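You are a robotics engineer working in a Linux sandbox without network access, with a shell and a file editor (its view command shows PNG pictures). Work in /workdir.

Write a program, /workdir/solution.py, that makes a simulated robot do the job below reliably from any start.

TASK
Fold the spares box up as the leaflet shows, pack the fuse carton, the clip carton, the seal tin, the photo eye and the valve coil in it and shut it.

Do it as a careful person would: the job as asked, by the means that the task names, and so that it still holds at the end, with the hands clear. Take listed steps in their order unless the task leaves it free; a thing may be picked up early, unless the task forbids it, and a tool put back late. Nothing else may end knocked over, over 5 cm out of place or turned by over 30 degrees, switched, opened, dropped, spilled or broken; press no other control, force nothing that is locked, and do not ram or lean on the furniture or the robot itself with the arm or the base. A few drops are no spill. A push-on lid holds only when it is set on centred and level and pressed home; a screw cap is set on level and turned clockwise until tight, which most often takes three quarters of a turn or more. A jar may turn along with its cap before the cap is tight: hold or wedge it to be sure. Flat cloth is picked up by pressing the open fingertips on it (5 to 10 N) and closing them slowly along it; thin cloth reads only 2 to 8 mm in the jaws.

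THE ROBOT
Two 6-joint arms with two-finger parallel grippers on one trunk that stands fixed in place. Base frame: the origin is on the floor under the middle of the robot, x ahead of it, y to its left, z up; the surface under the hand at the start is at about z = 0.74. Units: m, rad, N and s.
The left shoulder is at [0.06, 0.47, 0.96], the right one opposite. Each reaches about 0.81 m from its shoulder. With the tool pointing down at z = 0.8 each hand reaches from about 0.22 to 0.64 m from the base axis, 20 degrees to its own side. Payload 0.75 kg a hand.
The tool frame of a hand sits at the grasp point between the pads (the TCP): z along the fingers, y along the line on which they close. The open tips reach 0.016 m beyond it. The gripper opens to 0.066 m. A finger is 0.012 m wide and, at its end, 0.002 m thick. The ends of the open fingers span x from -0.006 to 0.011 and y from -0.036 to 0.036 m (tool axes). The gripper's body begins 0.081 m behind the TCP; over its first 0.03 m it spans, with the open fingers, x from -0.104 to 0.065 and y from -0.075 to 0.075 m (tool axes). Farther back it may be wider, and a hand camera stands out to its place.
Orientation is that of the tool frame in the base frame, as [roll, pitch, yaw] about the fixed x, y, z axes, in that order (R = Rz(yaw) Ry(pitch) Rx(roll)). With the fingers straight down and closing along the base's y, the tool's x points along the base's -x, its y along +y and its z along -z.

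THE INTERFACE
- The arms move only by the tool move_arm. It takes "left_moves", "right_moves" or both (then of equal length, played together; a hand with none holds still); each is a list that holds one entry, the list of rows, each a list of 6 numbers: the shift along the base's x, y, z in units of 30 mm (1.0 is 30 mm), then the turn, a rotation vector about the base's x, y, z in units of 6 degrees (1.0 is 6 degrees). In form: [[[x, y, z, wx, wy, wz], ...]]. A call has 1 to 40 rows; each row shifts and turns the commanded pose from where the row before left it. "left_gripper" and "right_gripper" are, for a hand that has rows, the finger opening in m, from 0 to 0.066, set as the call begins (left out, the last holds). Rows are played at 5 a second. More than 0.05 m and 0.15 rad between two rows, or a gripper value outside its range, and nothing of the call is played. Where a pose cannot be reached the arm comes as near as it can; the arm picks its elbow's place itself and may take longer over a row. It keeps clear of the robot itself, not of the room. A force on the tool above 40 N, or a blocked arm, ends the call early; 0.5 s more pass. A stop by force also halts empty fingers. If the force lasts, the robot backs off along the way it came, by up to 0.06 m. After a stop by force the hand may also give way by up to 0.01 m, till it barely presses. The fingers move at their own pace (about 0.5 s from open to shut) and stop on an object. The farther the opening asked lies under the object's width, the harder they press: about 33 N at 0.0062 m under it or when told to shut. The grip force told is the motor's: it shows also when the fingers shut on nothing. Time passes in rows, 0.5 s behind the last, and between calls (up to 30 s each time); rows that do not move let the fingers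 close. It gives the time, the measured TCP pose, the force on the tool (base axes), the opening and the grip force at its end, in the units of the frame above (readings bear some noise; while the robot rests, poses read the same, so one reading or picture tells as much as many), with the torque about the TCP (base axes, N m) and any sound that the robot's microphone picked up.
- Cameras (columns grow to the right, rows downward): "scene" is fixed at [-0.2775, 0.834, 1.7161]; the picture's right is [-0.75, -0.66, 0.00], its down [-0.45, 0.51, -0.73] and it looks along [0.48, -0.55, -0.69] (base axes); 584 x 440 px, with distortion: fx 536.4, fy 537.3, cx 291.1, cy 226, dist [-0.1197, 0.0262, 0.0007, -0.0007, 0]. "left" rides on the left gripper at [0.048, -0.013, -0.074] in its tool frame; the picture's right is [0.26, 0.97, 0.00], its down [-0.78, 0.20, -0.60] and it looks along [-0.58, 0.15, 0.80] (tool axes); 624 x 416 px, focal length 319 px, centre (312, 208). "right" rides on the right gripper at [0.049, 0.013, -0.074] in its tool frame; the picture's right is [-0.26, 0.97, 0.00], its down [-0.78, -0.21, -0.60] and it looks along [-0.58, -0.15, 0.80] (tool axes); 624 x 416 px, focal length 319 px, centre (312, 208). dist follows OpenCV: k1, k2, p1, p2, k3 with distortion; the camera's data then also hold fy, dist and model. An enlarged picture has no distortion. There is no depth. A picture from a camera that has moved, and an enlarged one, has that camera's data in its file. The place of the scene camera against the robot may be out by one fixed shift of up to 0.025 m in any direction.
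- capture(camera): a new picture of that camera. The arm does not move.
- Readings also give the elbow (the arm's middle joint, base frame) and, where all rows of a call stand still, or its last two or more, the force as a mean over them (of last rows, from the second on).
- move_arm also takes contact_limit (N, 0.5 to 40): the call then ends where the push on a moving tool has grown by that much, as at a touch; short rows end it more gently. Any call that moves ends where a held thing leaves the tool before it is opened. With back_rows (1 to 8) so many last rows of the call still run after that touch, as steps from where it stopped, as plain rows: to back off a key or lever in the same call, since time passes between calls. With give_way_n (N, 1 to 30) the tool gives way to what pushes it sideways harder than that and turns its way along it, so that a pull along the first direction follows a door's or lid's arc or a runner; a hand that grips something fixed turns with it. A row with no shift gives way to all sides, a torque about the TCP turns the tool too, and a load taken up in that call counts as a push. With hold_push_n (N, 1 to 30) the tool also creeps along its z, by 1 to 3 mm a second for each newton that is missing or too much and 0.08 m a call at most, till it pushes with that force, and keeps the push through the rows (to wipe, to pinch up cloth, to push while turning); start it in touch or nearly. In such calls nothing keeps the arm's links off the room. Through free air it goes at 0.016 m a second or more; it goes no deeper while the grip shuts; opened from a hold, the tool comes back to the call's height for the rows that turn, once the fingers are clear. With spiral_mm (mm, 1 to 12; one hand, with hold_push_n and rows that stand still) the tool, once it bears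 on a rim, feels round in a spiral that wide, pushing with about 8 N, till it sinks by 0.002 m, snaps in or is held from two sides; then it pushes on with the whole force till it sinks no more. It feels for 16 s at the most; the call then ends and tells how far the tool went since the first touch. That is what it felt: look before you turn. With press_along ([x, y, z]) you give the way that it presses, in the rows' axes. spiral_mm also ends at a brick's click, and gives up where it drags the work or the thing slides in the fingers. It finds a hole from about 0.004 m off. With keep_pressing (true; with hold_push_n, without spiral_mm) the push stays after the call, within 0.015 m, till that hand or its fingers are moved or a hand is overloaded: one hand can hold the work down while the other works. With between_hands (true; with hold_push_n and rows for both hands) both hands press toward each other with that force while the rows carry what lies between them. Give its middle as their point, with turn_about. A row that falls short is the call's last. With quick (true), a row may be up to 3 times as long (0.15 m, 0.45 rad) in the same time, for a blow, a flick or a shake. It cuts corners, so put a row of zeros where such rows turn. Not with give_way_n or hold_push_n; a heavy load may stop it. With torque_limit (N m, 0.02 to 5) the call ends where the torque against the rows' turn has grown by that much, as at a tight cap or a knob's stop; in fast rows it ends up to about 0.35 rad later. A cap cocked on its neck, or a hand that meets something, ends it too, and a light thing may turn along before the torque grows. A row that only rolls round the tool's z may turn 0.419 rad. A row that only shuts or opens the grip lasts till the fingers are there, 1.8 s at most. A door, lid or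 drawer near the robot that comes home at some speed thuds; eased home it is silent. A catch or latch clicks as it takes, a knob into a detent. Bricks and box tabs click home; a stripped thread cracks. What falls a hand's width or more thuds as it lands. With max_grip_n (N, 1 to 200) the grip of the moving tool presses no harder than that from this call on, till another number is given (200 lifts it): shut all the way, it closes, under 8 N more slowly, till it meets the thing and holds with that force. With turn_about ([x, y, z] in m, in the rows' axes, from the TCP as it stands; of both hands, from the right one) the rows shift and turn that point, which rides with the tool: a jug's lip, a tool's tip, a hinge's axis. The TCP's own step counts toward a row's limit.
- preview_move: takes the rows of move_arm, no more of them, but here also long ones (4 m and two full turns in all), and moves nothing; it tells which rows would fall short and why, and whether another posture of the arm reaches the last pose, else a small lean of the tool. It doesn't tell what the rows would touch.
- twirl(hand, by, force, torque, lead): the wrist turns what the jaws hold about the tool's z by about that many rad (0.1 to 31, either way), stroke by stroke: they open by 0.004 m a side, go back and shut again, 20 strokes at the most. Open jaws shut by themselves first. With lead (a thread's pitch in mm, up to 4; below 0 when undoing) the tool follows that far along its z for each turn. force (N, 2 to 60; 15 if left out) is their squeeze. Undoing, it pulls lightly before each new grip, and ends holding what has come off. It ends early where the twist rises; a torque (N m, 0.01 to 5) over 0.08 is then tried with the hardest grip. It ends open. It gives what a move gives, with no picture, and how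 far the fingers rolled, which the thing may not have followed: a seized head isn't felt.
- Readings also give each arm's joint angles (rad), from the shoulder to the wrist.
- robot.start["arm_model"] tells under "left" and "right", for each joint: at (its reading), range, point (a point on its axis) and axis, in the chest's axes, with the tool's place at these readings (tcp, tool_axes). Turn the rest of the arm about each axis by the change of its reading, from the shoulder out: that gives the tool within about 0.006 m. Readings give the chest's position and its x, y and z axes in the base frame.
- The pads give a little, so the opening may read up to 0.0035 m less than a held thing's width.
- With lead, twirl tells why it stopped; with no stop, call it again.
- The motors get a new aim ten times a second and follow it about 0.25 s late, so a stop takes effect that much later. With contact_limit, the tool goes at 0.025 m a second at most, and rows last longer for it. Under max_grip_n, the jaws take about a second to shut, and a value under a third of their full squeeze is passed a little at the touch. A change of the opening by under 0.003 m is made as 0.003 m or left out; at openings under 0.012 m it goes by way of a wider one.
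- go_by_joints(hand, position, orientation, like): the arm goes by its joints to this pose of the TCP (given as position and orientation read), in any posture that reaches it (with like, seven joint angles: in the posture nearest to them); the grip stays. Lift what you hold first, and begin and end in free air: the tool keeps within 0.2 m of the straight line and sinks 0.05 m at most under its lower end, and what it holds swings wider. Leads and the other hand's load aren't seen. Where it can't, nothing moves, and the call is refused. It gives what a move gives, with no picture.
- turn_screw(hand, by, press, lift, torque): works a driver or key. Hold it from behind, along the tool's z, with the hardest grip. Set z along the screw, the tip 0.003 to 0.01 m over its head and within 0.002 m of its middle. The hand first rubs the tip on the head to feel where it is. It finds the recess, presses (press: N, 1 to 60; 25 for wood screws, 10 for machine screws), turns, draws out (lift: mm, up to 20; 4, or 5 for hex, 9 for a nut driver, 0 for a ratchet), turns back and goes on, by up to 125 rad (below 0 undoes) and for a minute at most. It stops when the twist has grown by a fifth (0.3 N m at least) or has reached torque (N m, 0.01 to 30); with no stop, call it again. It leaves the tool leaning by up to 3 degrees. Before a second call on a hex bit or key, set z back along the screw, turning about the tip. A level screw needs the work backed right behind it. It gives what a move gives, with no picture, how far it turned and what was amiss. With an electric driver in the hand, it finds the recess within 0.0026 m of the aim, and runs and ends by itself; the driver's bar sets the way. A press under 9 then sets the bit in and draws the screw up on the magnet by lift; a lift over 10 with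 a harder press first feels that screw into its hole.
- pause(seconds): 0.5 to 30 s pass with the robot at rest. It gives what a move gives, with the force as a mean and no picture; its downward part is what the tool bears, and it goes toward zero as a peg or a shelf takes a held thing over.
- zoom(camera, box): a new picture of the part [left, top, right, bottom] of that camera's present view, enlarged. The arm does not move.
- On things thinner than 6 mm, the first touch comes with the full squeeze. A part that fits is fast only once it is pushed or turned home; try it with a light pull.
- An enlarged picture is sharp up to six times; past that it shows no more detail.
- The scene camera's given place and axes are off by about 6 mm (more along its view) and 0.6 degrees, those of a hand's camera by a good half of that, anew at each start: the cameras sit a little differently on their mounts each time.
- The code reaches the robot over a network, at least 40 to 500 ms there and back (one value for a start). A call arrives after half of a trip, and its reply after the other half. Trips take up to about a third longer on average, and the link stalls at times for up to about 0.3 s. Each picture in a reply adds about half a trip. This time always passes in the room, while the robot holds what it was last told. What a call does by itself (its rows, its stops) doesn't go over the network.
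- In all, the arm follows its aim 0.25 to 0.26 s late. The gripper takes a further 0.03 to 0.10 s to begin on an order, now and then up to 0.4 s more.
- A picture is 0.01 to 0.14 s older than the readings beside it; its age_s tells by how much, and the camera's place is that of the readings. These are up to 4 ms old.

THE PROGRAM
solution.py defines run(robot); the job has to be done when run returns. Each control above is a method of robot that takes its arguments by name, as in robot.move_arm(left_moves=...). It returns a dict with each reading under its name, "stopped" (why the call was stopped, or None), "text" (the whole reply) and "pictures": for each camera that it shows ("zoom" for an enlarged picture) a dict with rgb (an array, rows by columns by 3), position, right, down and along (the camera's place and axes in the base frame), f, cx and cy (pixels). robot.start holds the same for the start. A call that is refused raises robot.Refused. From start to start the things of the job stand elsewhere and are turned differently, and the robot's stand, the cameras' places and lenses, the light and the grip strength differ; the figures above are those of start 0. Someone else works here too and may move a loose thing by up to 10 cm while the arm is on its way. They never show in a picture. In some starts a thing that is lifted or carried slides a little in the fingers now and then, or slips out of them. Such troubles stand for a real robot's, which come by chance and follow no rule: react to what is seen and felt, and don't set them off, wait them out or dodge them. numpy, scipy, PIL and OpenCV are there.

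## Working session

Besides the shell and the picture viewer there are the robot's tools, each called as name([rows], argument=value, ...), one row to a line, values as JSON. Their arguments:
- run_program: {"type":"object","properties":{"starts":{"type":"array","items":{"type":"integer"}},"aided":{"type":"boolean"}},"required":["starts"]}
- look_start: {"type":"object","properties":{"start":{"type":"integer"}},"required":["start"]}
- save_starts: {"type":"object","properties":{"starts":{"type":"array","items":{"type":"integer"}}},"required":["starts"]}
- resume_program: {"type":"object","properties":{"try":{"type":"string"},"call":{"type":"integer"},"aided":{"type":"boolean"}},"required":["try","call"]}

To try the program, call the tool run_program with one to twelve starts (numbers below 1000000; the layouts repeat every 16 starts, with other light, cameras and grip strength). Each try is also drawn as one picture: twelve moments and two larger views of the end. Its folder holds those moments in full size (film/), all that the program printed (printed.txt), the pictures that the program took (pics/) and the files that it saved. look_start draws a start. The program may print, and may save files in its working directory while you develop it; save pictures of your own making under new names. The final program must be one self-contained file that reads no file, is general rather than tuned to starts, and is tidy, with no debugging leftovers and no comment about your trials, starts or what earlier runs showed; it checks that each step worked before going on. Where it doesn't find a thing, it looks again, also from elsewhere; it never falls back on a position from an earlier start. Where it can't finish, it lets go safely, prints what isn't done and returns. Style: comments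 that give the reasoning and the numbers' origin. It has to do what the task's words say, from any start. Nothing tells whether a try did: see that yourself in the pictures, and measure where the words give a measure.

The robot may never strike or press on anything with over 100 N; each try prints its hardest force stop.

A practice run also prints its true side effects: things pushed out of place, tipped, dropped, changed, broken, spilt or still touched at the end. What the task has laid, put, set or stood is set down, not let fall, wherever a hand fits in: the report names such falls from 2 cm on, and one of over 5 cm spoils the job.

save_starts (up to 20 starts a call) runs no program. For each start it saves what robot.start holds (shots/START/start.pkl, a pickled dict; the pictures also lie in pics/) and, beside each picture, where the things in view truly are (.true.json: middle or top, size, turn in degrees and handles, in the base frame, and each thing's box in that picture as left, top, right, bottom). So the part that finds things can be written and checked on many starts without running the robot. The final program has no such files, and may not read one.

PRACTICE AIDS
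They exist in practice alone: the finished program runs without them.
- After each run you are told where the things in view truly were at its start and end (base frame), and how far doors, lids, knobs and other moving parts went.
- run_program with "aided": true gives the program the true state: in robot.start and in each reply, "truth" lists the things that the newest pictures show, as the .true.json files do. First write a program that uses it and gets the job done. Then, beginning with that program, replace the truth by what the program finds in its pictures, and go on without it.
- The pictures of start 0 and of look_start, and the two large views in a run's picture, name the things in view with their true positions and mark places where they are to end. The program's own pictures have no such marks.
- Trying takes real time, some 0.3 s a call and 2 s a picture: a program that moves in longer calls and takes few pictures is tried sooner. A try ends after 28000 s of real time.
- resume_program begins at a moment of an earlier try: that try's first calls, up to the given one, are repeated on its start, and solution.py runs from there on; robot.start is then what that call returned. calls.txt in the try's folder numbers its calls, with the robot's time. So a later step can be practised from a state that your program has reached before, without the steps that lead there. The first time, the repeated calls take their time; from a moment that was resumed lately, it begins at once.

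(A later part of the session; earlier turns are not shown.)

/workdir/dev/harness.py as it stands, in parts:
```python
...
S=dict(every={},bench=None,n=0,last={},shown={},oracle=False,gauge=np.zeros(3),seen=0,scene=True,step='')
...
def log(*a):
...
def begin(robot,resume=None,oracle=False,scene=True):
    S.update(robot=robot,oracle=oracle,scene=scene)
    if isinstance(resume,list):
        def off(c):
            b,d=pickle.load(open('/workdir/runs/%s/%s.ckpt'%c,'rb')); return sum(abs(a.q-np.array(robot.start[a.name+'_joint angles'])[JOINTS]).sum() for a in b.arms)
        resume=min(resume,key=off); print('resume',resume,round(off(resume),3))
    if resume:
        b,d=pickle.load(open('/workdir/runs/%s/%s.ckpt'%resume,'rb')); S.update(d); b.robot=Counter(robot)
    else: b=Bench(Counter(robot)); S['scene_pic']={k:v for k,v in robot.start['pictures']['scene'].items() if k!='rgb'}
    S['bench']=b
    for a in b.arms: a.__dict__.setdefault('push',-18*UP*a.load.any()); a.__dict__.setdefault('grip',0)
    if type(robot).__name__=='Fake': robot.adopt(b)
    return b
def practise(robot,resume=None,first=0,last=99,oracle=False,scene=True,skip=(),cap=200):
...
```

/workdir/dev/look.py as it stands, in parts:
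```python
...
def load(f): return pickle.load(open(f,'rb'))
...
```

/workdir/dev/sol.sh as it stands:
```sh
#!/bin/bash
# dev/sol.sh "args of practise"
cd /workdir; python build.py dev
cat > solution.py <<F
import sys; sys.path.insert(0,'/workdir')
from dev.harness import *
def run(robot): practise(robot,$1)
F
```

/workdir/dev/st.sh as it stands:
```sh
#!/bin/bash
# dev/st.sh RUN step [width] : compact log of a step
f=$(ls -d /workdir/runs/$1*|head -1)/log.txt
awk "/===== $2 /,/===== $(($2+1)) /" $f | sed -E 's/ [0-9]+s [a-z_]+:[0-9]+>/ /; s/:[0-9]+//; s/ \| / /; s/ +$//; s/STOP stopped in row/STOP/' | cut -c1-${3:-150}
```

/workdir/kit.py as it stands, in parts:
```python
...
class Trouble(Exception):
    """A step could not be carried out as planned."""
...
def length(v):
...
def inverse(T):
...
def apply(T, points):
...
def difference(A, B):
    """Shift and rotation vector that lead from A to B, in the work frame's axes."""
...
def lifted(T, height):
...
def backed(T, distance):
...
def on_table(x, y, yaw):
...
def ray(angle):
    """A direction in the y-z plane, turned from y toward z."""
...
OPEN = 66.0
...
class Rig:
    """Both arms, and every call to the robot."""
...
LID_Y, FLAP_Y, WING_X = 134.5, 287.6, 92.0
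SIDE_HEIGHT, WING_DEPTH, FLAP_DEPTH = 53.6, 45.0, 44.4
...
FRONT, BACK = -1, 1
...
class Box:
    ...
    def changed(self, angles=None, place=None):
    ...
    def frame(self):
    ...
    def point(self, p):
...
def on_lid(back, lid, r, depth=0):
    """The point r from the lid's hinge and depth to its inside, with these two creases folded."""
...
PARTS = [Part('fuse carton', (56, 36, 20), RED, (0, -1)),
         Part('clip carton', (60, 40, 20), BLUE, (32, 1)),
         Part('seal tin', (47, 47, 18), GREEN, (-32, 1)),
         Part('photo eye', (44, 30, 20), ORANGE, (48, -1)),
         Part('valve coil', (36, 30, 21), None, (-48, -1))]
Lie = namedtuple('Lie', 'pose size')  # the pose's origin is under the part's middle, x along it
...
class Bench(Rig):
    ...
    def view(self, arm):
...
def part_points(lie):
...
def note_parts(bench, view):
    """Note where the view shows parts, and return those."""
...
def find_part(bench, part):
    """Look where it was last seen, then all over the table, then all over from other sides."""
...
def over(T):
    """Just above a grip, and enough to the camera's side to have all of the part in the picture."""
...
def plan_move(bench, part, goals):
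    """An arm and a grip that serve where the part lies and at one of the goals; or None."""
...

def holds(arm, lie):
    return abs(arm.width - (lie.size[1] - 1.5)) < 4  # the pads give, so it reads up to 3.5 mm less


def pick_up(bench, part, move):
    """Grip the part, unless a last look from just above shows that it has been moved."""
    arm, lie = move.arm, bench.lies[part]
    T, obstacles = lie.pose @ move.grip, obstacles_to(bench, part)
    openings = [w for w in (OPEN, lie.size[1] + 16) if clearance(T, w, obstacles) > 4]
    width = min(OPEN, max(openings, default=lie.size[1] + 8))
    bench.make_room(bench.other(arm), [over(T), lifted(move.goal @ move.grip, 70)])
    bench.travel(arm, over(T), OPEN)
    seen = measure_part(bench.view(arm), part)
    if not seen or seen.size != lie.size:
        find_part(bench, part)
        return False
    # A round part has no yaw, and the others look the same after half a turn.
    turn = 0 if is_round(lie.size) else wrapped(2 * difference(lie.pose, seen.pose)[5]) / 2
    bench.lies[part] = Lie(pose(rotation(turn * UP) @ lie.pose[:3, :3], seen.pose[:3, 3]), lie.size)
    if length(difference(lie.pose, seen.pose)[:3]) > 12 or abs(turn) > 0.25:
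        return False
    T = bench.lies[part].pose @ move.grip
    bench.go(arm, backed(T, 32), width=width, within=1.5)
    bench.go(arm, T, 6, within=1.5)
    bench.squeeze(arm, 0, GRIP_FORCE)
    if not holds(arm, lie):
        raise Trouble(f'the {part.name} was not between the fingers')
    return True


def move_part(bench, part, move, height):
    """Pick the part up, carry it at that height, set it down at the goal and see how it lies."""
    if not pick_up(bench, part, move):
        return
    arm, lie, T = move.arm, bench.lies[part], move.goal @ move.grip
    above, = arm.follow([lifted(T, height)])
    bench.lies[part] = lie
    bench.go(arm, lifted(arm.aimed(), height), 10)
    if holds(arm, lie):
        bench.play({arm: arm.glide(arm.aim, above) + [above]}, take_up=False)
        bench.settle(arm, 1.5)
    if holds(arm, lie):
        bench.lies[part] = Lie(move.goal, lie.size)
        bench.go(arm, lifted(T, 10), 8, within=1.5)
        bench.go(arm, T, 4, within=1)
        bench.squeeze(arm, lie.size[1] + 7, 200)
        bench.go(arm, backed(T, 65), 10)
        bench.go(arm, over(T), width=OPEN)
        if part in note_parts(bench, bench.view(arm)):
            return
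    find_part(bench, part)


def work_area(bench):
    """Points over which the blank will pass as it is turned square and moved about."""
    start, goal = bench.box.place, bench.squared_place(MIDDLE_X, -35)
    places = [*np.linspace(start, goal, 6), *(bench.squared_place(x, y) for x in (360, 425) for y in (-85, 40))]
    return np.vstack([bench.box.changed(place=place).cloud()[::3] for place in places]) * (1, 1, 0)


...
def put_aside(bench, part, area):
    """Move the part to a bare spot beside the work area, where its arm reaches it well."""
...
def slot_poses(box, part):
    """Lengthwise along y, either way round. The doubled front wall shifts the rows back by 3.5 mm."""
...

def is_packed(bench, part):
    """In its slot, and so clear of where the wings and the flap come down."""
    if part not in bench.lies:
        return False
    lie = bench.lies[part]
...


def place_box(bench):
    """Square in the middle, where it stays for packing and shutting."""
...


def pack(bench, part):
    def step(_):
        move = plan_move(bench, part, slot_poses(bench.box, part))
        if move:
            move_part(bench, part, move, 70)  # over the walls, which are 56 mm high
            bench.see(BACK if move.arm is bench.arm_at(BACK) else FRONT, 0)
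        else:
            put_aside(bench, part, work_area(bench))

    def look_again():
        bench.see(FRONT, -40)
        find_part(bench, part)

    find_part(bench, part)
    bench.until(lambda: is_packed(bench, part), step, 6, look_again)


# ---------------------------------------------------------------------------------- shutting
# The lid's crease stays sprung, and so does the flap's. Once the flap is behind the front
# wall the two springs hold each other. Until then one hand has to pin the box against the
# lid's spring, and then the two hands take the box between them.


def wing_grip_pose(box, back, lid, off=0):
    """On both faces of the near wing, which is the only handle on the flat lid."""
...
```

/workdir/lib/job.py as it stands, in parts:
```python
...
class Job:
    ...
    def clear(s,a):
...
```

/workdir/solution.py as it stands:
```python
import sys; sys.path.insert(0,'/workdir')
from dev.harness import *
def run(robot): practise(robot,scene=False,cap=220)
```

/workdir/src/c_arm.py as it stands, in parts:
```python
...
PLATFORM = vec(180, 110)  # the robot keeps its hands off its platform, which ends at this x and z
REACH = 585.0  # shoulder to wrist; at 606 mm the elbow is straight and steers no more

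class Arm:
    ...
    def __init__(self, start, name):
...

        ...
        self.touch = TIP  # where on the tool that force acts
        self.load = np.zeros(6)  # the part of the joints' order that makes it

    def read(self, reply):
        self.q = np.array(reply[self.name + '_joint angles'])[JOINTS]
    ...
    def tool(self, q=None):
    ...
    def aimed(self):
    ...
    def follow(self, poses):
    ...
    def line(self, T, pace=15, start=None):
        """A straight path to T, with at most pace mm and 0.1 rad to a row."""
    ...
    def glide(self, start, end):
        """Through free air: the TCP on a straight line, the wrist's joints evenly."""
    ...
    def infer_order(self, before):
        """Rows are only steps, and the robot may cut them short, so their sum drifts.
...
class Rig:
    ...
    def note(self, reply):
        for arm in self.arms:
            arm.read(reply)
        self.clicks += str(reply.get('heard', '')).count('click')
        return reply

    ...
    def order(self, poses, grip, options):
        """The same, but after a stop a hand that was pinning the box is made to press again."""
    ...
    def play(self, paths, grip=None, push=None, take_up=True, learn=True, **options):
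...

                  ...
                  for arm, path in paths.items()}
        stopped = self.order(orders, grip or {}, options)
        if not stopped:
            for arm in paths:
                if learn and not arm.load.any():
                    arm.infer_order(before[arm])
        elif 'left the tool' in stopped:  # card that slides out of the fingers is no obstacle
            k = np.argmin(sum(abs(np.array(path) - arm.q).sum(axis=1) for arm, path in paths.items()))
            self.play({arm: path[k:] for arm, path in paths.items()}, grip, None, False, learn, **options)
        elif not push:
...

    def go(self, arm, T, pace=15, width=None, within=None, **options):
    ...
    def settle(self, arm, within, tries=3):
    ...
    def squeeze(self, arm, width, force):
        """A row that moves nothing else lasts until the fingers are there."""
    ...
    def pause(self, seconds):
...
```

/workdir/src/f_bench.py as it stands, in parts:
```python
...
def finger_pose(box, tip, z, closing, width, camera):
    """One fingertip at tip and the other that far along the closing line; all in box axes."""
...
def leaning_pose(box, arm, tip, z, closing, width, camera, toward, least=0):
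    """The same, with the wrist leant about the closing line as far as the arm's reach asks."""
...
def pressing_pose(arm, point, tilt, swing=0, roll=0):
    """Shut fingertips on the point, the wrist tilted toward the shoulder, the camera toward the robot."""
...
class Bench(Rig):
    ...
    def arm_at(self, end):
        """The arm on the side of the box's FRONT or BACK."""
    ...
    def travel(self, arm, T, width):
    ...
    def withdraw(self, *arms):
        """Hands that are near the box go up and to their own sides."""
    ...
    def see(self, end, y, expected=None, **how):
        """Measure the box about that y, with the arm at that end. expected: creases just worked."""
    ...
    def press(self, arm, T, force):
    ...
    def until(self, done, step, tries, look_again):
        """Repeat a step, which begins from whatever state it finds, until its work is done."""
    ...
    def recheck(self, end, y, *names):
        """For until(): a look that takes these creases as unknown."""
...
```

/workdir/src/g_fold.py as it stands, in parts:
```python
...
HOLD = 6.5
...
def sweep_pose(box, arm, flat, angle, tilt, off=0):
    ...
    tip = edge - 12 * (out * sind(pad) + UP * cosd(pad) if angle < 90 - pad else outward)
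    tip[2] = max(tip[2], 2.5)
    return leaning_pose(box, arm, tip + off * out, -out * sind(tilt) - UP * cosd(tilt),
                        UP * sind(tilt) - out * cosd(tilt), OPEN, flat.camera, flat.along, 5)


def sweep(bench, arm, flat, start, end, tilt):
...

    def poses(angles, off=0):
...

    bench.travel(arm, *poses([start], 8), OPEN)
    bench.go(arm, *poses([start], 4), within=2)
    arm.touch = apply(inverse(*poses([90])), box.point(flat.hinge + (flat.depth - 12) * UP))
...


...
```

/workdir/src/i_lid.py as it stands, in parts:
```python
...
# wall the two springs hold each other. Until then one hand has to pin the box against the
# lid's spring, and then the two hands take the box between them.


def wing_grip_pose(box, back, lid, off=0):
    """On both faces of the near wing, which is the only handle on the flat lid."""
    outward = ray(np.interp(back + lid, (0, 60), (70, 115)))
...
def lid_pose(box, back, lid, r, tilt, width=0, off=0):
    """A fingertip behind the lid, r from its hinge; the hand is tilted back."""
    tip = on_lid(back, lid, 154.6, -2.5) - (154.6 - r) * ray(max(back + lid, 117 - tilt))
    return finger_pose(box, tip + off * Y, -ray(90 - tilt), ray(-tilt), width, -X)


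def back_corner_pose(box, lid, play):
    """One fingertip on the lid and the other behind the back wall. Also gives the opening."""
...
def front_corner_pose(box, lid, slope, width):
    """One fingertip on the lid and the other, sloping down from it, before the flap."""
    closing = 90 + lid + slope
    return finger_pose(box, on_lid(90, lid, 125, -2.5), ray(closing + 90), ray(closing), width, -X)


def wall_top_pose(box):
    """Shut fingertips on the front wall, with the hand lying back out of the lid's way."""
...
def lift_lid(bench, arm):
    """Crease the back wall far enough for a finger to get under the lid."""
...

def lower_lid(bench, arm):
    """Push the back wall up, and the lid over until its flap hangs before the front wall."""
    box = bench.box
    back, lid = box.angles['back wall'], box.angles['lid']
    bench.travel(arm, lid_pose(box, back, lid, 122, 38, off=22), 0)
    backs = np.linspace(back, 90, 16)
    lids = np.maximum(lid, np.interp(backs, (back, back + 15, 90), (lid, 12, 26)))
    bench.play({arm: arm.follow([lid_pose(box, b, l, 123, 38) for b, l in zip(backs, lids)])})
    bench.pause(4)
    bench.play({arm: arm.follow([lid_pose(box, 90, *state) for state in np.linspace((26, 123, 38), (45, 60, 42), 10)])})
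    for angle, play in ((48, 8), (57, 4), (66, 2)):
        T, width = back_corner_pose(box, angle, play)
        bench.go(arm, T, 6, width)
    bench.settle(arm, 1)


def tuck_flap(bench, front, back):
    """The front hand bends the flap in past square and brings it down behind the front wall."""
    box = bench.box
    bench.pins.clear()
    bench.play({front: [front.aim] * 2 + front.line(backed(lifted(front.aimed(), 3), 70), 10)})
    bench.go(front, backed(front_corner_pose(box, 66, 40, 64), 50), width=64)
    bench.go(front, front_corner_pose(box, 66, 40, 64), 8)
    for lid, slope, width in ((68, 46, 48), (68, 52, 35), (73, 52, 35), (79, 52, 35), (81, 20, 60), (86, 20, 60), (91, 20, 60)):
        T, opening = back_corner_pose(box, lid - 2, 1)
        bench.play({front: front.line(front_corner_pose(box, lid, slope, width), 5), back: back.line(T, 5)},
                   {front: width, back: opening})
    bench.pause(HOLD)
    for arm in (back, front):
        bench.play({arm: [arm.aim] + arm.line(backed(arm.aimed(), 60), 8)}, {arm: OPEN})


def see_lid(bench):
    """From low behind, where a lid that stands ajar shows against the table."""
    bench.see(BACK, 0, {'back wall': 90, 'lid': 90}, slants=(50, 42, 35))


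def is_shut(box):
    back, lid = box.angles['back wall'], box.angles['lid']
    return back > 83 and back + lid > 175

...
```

```bash
cd /workdir; python - <<'F'
import re
def sub(f,a,b,n=1):
    s=open(f).read(); assert s.count(a)==n,(f,a,s.count(a)); open(f,'w').write(s.replace(a,b))
f='src/c_arm.py'
sub(f,"REACH = 585.0","BLOCKED = 20.0  # friction alone reads as up to 15 N; a hand that feels more has met something\nREACH = 585.0")
sub(f,"""        self.load = np.zeros(6)  # the part of the joints' order that makes it
""","""        self.load = np.zeros(6)  # the part of the joints' order that makes it
        self.carrying = False
""")
sub(f,"""                if learn and not arm.load.any():
                    arm.infer_order(before[arm])
        elif 'left the tool' in stopped:""","""                if learn and not arm.load.any() and length(arm.force) < BLOCKED:
                    arm.infer_order(before[arm])
        elif any(arm.carrying for arm in paths):
            raise Trouble('a part has slipped or met something')
        elif 'left the tool' in stopped:""")
f='src/g_fold.py'
sub(f,"    tip[2] = max(tip[2], 2.5)\n    return leaning_pose(box, arm, tip + off * out","    tip[2] = max(tip[2], np.clip(edge[2] - 6, 2.5, 4.5))  # no nearer to the table than the edge asks\n    return leaning_pose(box, arm, tip + off * out")
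sub(f,"""    bench.travel(arm, *poses([start], 8), OPEN)
    bench.go(arm, *poses([start], 4), within=2)""","""    bench.travel(arm, lifted(*poses([start], 8 + tilt / 4), 5), OPEN)
    bench.go(arm, *poses([start], 4), 5, within=2)""")
f='src/f_bench.py'
sub(f,"""        for arm in self.arms:
            if arm.tool()[2, 3] < 200:""","""        for arm in self.arms:
            arm.carrying = False
            if arm.tool()[2, 3] < 200:""")
s=open('src/i_lid.py').read()
a=s.index('def lower_lid'); 
s=s[:a]+'''def lower_lid(bench, arm):
    """Push the back wall up, and the lid over until its flap hangs before the front wall."""
    box = bench.box
    back, lid = box.angles['back wall'], box.angles['lid']

    def push(*states):
        way = np.vstack([np.linspace(a, b, 9)[1:] for a, b in zip(states, states[1:])])
        bench.play({arm: arm.follow([lid_pose(box, *state) for state in way])})

    if back + lid < STEEP:
        bench.travel(arm, lid_pose(box, back, lid, 122, 38, off=22), 0)
        push((back, lid, 123, 38), (back + 15, max(lid, 12), 123, 38), (90, max(lid, 26), 123, 38))
        bench.pause(4)
        push((90, max(lid, 26), 123, 38), (90, 45, 60, 40))
    else:  # near the hinge, lest the lid go first and bring its wings down on the back ears
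        bench.travel(arm, lid_pose(box, back, lid, 18, 38, off=22), 0)
        push((back, lid, 18, 38), (90, 45, 18, 40))
    bench.go(arm, lid_pose(box, 90, 45, 50, 38, 65), 6, 65)  # the outer finger passes over the corner
    for angle, play in ((48, 8), (55, 4), (62, 2)):  # farther on, the flap would meet the pinning hand
        T, width = back_corner_pose(box, angle, play)
        bench.go(arm, T, 6, width)
    bench.settle(arm, 1.5)


# Stages of tucking the flap in: the lid's angle, the slope of the line between the fingertips
# and their opening. They open again only once that line is nearly level, or the lid would rise.
TUCK_STAGES = [(68, 46, 48), (68, 52, 35), (73, 52, 35), (79, 52, 35), (80, 20, 35), (83, 20, 60), (90, 20, 60)]


def tuck_flap(bench, front, back):
    """The front hand bends the flap in past square and brings it down behind the front wall."""
    box = bench.box
    bench.pins.clear()
    bench.play({front: [front.aim] * 2 + front.line(backed(lifted(front.aimed(), 3), 70), 10)})
    bench.go(front, backed(front_corner_pose(box, 66, 40, 64), 50), width=64)
    bench.go(front, front_corner_pose(box, 66, 40, 64), 8)
    for lid, slope, width in TUCK_STAGES:
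        T, opening = back_corner_pose(box, lid - 2, 1)
        bench.play({front: front.line(front_corner_pose(box, lid, slope, width), 5), back: back.line(T, 5)},
                   {front: width, back: opening})
    bench.pause(HOLD)
    for arm in (back, front):
        bench.play({arm: [arm.aim] + arm.line(backed(arm.aimed(), 60), 8)}, {arm: OPEN})


def see_lid(bench):
    """From low behind, where a lid that stands ajar shows against the table."""
    bench.see(BACK, 0, {'back wall': 88, 'lid': 92}, slants=(50, 42, 35))


def lid_gap(box):
    """How high the lid's front edge stands over the walls."""
    return on_lid(box.angles['back wall'], box.angles['lid'], FLAP_Y - LID_Y)[2] - on_lid(90, 90, 0)[2]


def is_tucked(box):
    """A flap that is not behind the front wall holds the lid up by all its depth."""
    return box.angles['back wall'] > 75 and lid_gap(box) < 0.7 * FLAP_DEPTH


def shut_lid(bench):
    front, back = bench.arm_at(FRONT), bench.arm_at(BACK)

    def step(_):
        if front not in bench.pins:
            bench.withdraw(back)
            bench.press(front, wall_top_pose(bench.box), 16)
            bench.pins[front] = 'lid'
        angles = bench.box.angles
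        if on_lid(angles['back wall'], angles['lid'], FLAP_Y - LID_Y)[2] < 42:
            lift_lid(bench, back)
            bench.see(BACK, 170, {'back wall': 18, 'lid': 8})
            return
        lower_lid(bench, back)
        bench.box = bench.box.changed({'back wall': 50, 'lid': 45})  # what the creases keep if it springs open
        tuck_flap(bench, front, back)
        bench.withdraw(front, back)
        see_lid(bench)

    bench.until(lambda: is_tucked(bench.box), step, 6, bench.recheck(BACK, 100, 'back wall', 'lid'))


def press_home(bench):
    """The back wall gives a little once it is let go, and lifts the lid. Friction keeps it where it is pressed."""
    arm = bench.arm_at(FRONT)

    def step(attempt):
        shut_lid(bench)
        T = pressing_pose(arm, bench.box.point((0, -50, 53 - attempt)), 10)  # the lid's top is level at 56
        bench.travel(arm, lifted(T, 12 + max(0, lid_gap(bench.box))), 0)
        bench.go(arm, T, 4, within=1.5)
        bench.pause(HOLD)
        bench.withdraw(arm)
        see_lid(bench)

    bench.until(lambda: is_tucked(bench.box) and lid_gap(bench.box) < 3, step, 4, lambda: see_lid(bench))
'''
s=s.replace("finger_pose(box, on_lid(90, lid, 125, -2.5)","finger_pose(box, on_lid(90, lid, 123, -2.5)")
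s=s.replace('''# lid's spring, and then the two hands take the box between them.

''','''# lid's spring, and then the two hands take the box between them.

STEEP = 79  # behind a flatter lid the hand fits only at its edge

''')
s=s.replace('''    tip = on_lid(back, lid, 154.6, -2.5) - (154.6 - r) * ray(max(back + lid, 117 - tilt))''','''    tip = on_lid(back, lid, 154.6, -2.5) - (154.6 - r) * ray(max(back + lid, STEEP))''')
open('src/i_lid.py','w').write(s)
F
grep -n "117" src/i_lid.py; sed -n 1,40p dev/fake.py
```

```text
"""kinematic dry run: python dev/fake.py START [first last]"""
import sys,os,json,glob,shutil; sys.path.insert(0,'/workdir'); N=int(sys.argv[1])
d='/tmp/fake%d'%N; shutil.rmtree(d,ignore_errors=True); os.makedirs(d); os.chdir(d)
from dev.harness import *
import dev.harness as H
class Fake:
    Refused=ValueError
    def __init__(s):
        s.start=pickle.load(open(f'/workdir/shots/{N}/start.pkl','rb')); s.t=0; s.drawn={}; s.said=set()
        p=json.load(open('/workdir/dev/start_poses.json'))[N]; s.place=vec(p[0]*1000,p[1]*1000,p[2])
        s.parts={t['name']:t for f in glob.glob(f'/workdir/shots/{N}/pics/*.true.json') for t in json.load(open(f))['things']}
    def adopt(s,b): s.b=b; s.w={a.name:a.width for a in b.arms}
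    def part(s,view,part):
        t=s.parts.get(part.name) or dict(centre=(.45,-.45),yaw=0); s.__dict__.setdefault('lies',{}); lie=s.b.lies.get(part) or s.drawn.pop(part,None) or s.lies.get(part) or Lie(on_table(*(1000*np.array(t['centre'][:2])),np.radians(t['yaw'])),part.size)
        s.lies[part]=lie; s.lies.update(s.b.lies); c=apply(inverse(view.camera),lie.pose[:3,3]); u=view.project(c)
        if c[2]>0 and 30<u[0]<590 and 20<u[1]<400 and (u[1]<100 or 215<u[0]<400): s.near=lie; return lie
    def reply(s):
        r={'stopped':None,'text':'','clock':round(s.t,1),'pictures':s.start['pictures']}
        if sys._getframe(1).f_code.co_name=='move_arm' and any(f.name=='roll_front' for f in traceback.extract_stack()): r['heard']='click'
        for a in s.b.arms:
            r[a.name+'_joint angles']=np.insert(a.aim,2,0); r[a.name+'_gripper_width']=s.w[a.name]/1000; r[a.name+'_force']=[0,0,-a.push[2]]; r[a.name+'_grip_force']=20
        return r
    def warn(s,what,v):
        st=[f.name for f in traceback.extract_stack() if f.filename.endswith('kit.py') and f.name not in('send','play','go','squeeze','until','step','<lambda>','settle')]
        key=(S['step'],what,st[-1])
        if key not in s.said: s.said.add(key); print('  !!',S['n'],S['step'],'>'.join(st[-2:]),what,np.round(v,1))
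    def move_arm(s,**k):
        for a in s.b.arms:
            if a.name+'_gripper' in k:
                w=1000*k[a.name+'_gripper']; f=k.get('max_grip_n',200)
                if any(f.name=='pinch' for f in traceback.extract_stack()): w+=12*(f<20)
                elif any(f.name=='take_card' for f in traceback.extract_stack()): w=max(w,2)
                elif f==GRIP_FORCE and w==0: w=min(s.b.lies.values(),key=lambda l:length(l.pose[:3,3]-a.aimed()[:3,3])).size[1]-1
                s.w[a.name]=w
            if a.name+'_moves' in k: n=len(k[a.name+'_moves'][0])
        s.t+=0.2*n+0.6; return s.reply()
    def pause(s,seconds): s.t+=seconds; return s.reply()
    def capture(s,**k): return s.reply()
    zoom=capture
f=Fake()
```

```bash
cd /workdir; cat > dev/ed.py <<'F'
def sub(f,a,b,n=1):
    f='/workdir/src/'+[x for x in __import__('os').listdir('/workdir/src') if x.startswith(f)][0]
    s=open(f).read(); assert s.count(a)==n,(f,a,s.count(a)); open(f,'w').write(s.replace(a,b))
def between(f,a,b,new):
    f='/workdir/src/'+[x for x in __import__('os').listdir('/workdir/src') if x.startswith(f)][0]
    s=open(f).read(); i=s.index(a); j=s.index(b,i) if b else len(s); open(f,'w').write(s[:i]+new+s[j:])
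F
python - <<'F'
from dev.ed import *
sub('c',"        self.carrying = False\n","        self.cargo = 0  # the opening at which it holds a part, if it does\n")
between('c',"        stopped = self.order(orders, grip or {}, options)","        elif 'left the tool'","""        stopped = self.order(orders, grip or {}, options)
        if any(arm.cargo and (stopped or arm.width < arm.cargo - 4) for arm in paths):
            raise Trouble('a part has slipped or met something')
        if not stopped:
            for arm in paths:
                if learn and not arm.load.any() and length(arm.force) < BLOCKED:
                    arm.infer_order(before[arm])
""")
sub('f',"            arm.carrying = False\n","")
between('h',"def holds(arm, lie)","def pick_up","""def holds(arm, lie):
    return abs(arm.width - (lie.size[1] - 1.5)) < 4  # the pads give, so it reads up to 3.5 mm less


""")
between('h',"def move_part","def work_area",'''def set_down(bench, arm, T, height):
    """Carry what the hand holds at that height, and lower it until the hand is at T."""
    above, = arm.follow([lifted(T, height)])
    bench.go(arm, lifted(arm.aimed(), height + T[2, 3] - arm.aimed()[2, 3]), 12)
    bench.play({arm: arm.glide(arm.aim, above) + [above]}, take_up=False)
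    bench.settle(arm, 4)
    bench.go(arm, lifted(T, 10), 10, within=1.5)
    bench.go(arm, T, 4, within=1)


def move_part(bench, part, move, height):
    """Pick the part up, set it down at the goal and see how it lies. Tells whether it was moved."""
    if not pick_up(bench, part, move):
        return False
    arm, size, T = move.arm, bench.lies[part].size, move.goal @ move.grip
    origin, arm.cargo = arm.aimed(), arm.width
    try:
        set_down(bench, arm, T, height)
    except Trouble:
        if holds(arm, bench.lies[part]):  # something is in the way, so it goes back
            set_down(bench, arm, origin, height)
        raise
    finally:
        arm.cargo = 0
        bench.lies[part] = Lie(on_table(*arm.tool()[:2, 3], 0), size)  # where to look for it first
    bench.squeeze(arm, size[1] + 7, 200)
    bench.go(arm, backed(T, 65), 10)
    bench.go(arm, over(T), width=OPEN)
    if part not in note_parts(bench, bench.view(arm)):
        find_part(bench, part)
    return True


''')
between('h',"def is_packed","def place_box",'''def is_inside(bench, part):
    """In the box, and clear of where the wings and the flap come down."""
    points = apply(inverse(bench.box.frame()), part_points(bench.lies[part]))
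    return (abs(points - (0, 7, 0)) < (82, 73, 45)).all()


''')
between('h',"def pack(",None,'''def pack(bench, part):
    """A part that falls into the box is set down anew, if the fingers fit beside it."""
    packed = False

    def step(_):
        nonlocal packed
        move = plan_move(bench, part, slot_poses(bench.box, part))
        if move:
            moved = move_part(bench, part, move, 70)  # over the walls, which are 56 mm high
            bench.see(BACK if move.arm is bench.arm_at(BACK) else FRONT, 0)
            off = difference(bench.lies[part].pose, slot_poses(bench.box, part)[0])
            packed = moved and is_inside(bench, part) and length(off[:2]) < 12
        elif is_inside(bench, part):
            packed = True
        else:
            put_aside(bench, part, work_area(bench))

    def look_again():
        bench.see(FRONT, -40)
        find_part(bench, part)

    find_part(bench, part)
    bench.until(lambda: packed, step, 6, look_again)
''')
F
sed -i "s/a.__dict__.setdefault('grip',0)/a.__dict__.setdefault('grip',0); a.__dict__.setdefault('cargo',0)/" dev/harness.py; sed -n 40,80p dev/fake.py; dev/sol.sh "scene=False,cap=220"; for n in 0 4; do python dev/fake.py $n | tail -8; done
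```

```text
f=Fake()
_play=Rig.play
def play(b,paths,grip=None,*a,**k):
    rows=max(map(len,paths.values())); st=[x.name for x in traceback.extract_stack()]; free=any(n in st for n in('travel','withdraw','move_part'))
    for i in range(rows):
        T={m:m.tool(paths[m][min(i,len(paths[m])-1)]) if m in paths else m.aimed() for m in b.arms}; w={m:(grip or {}).get(m,m.width) for m in b.arms}
        g=clearance(T[b.left],w[b.left],hand_points(T[b.right],w[b.right]))
        if g<0: f.warn('hands',g)
        for m in paths:
            P=hand_points(T[m],w[m]); e=m.ease(T[m],18 if k.get('push') else 0); q=paths[m][min(i,len(paths[m])-1)]
            if e<-4: f.warn('ease '+m.name,[e,m.span(T[m]),*np.degrees(q[3:])])
            if P[P[:,2]<100,0].min(initial=999)<170: f.warn('platform',P[:,0].min())
            if P[:256,2].min()<5 or P[:,2].min()<-2: f.warn('table',P[:,2].min())
            if (P[:,0]-0.4*P[:,2]).max()>555 and abs(T[m][1,3])<330: f.warn('leaflet?',(P[:,0]-0.4*P[:,2]).max())
            if free and b.box and i>2:
                C=b.box.cloud(); g=clearance(T[m],w[m],C[C[:,2]>4])
                if g<1: f.warn('box',g)
    return _play(b,paths,grip,*a,**k)
Rig.play=play
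_pp=kit.roomiest_press
def pp(arm,points,shift,C):
    T=_pp(arm,points,shift,C)
    if T is None: print('   no pin',S['step'],shift.round()); return T
    if 'v' in sys.argv[-1]: print('   pin',S['step'],apply(inverse(S['bench'].box.frame()),apply(T,TIP)+shift).round(),'tilt %.0f ease %.0f gap %.0f'%(np.degrees(np.arccos(-T[2,2])),arm.ease(T),clearance(T,0,C)))
    return T
kit.roomiest_press=pp
kit.search_box=lambda view,box,yaws:[min([f.place,f.place+(0,0,np.pi)],key=lambda p:abs(wrapped(p[2]-np.mean(yaws))))]
kit.shows_table=lambda view,p:True
_fp=kit.find_part
def fp(b,part):
    if part in b.lies: f.drawn[part]=b.lies[part]
    _fp(b,part)
kit.find_part=fp
t=time.time(); practise(f,None,0,int(sys.argv[2]) if len(sys.argv)>2 and sys.argv[2]!='v' else 99); print('sim %.0f s, cpu %.1f s'%(f.t,time.time()-t)); os.system('grep TROUBLE log.txt | head -5')
  !! 106 clear the work area pick_up>travel leaflet? 558.9
  !! 109 clear the work area move_part>pick_up leaflet? 559.5
  !! 112 clear the work area move_part>set_down leaflet? 569.6
  !! 193 fold up the near side fold_flat>pinch hands -3.9
  !! 268 turn in the near front ear fold_ear hands -0.0
real 15 s calls 0:60 1:62 2:49 3:37 4:26 5:15 6:25 7:15 8:78 9:41 10:38 11:37 12:12 13:22 14:24 15:23 16:21 17:23 18:39 19:0 total 647
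sim 1228 s, cpu 15.6 s
  !! 154 clear the work area pick_up>travel leaflet? 556.5
  !! 157 clear the work area move_part>pick_up leaflet? 584.7
  !! 160 clear the work area move_part>set_down leaflet? 605.7
  !! 240 fold up the near side fold_flat>pinch hands -1.5
  !! 313 turn in the near front ear fold_ear hands -2.3
real 16 s calls 0:60 1:109 2:49 3:37 4:26 5:15 6:25 7:15 8:78 9:41 10:38 11:37 12:12 13:22 14:23 15:23 16:21 17:23 18:38 19:0 total 692
sim 1258 s, cpu 16.4 s
```

```bash
cd /workdir; cat >> dev/harness.py <<'F'
def number():
    import re; m=re.search(r'start(\d+)',os.getcwd()); return int(m.group(1)) if m else 0
def tricks(drop=None,spring=False):
    """provoke the rare cases: a part falls into the box, the lid springs open"""
    if drop is not None:
        _s=Rig.settle
        def settle(b,arm,within,*a):
            if arm.cargo and within==4 and S['step']=='pack the '+PARTS[drop].name and not S.get('dropped'):
                S['dropped']=1; log('  TRICK drop'); b.squeeze(arm,OPEN,200); b.squeeze(arm,0,12)
            _s(b,arm,within,*a)
        Rig.settle=settle
    if spring:
        _t=kit.tuck_flap
        def tuck(b,front,back):
            kit.tuck_flap=_t; log('  TRICK spring'); b.pins.clear()
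            b.play({back:[back.aim]+back.line(backed(back.aimed(),60),8)},{back:OPEN})
            b.play({front:[front.aim]*2+front.line(backed(lifted(front.aimed(),3),70),10)})
        kit.tuck_flap=tuck
F
cat > solution.py <<'F'
import sys; sys.path.insert(0,'/workdir')
from dev.harness import *
def run(robot):
    n=number(); tricks(n%5 if n%2==0 else None,n%3==0); practise(robot,scene=False,cap=220)
F
ls runs | tail -2
```

```text
075_start30
075_start31
```

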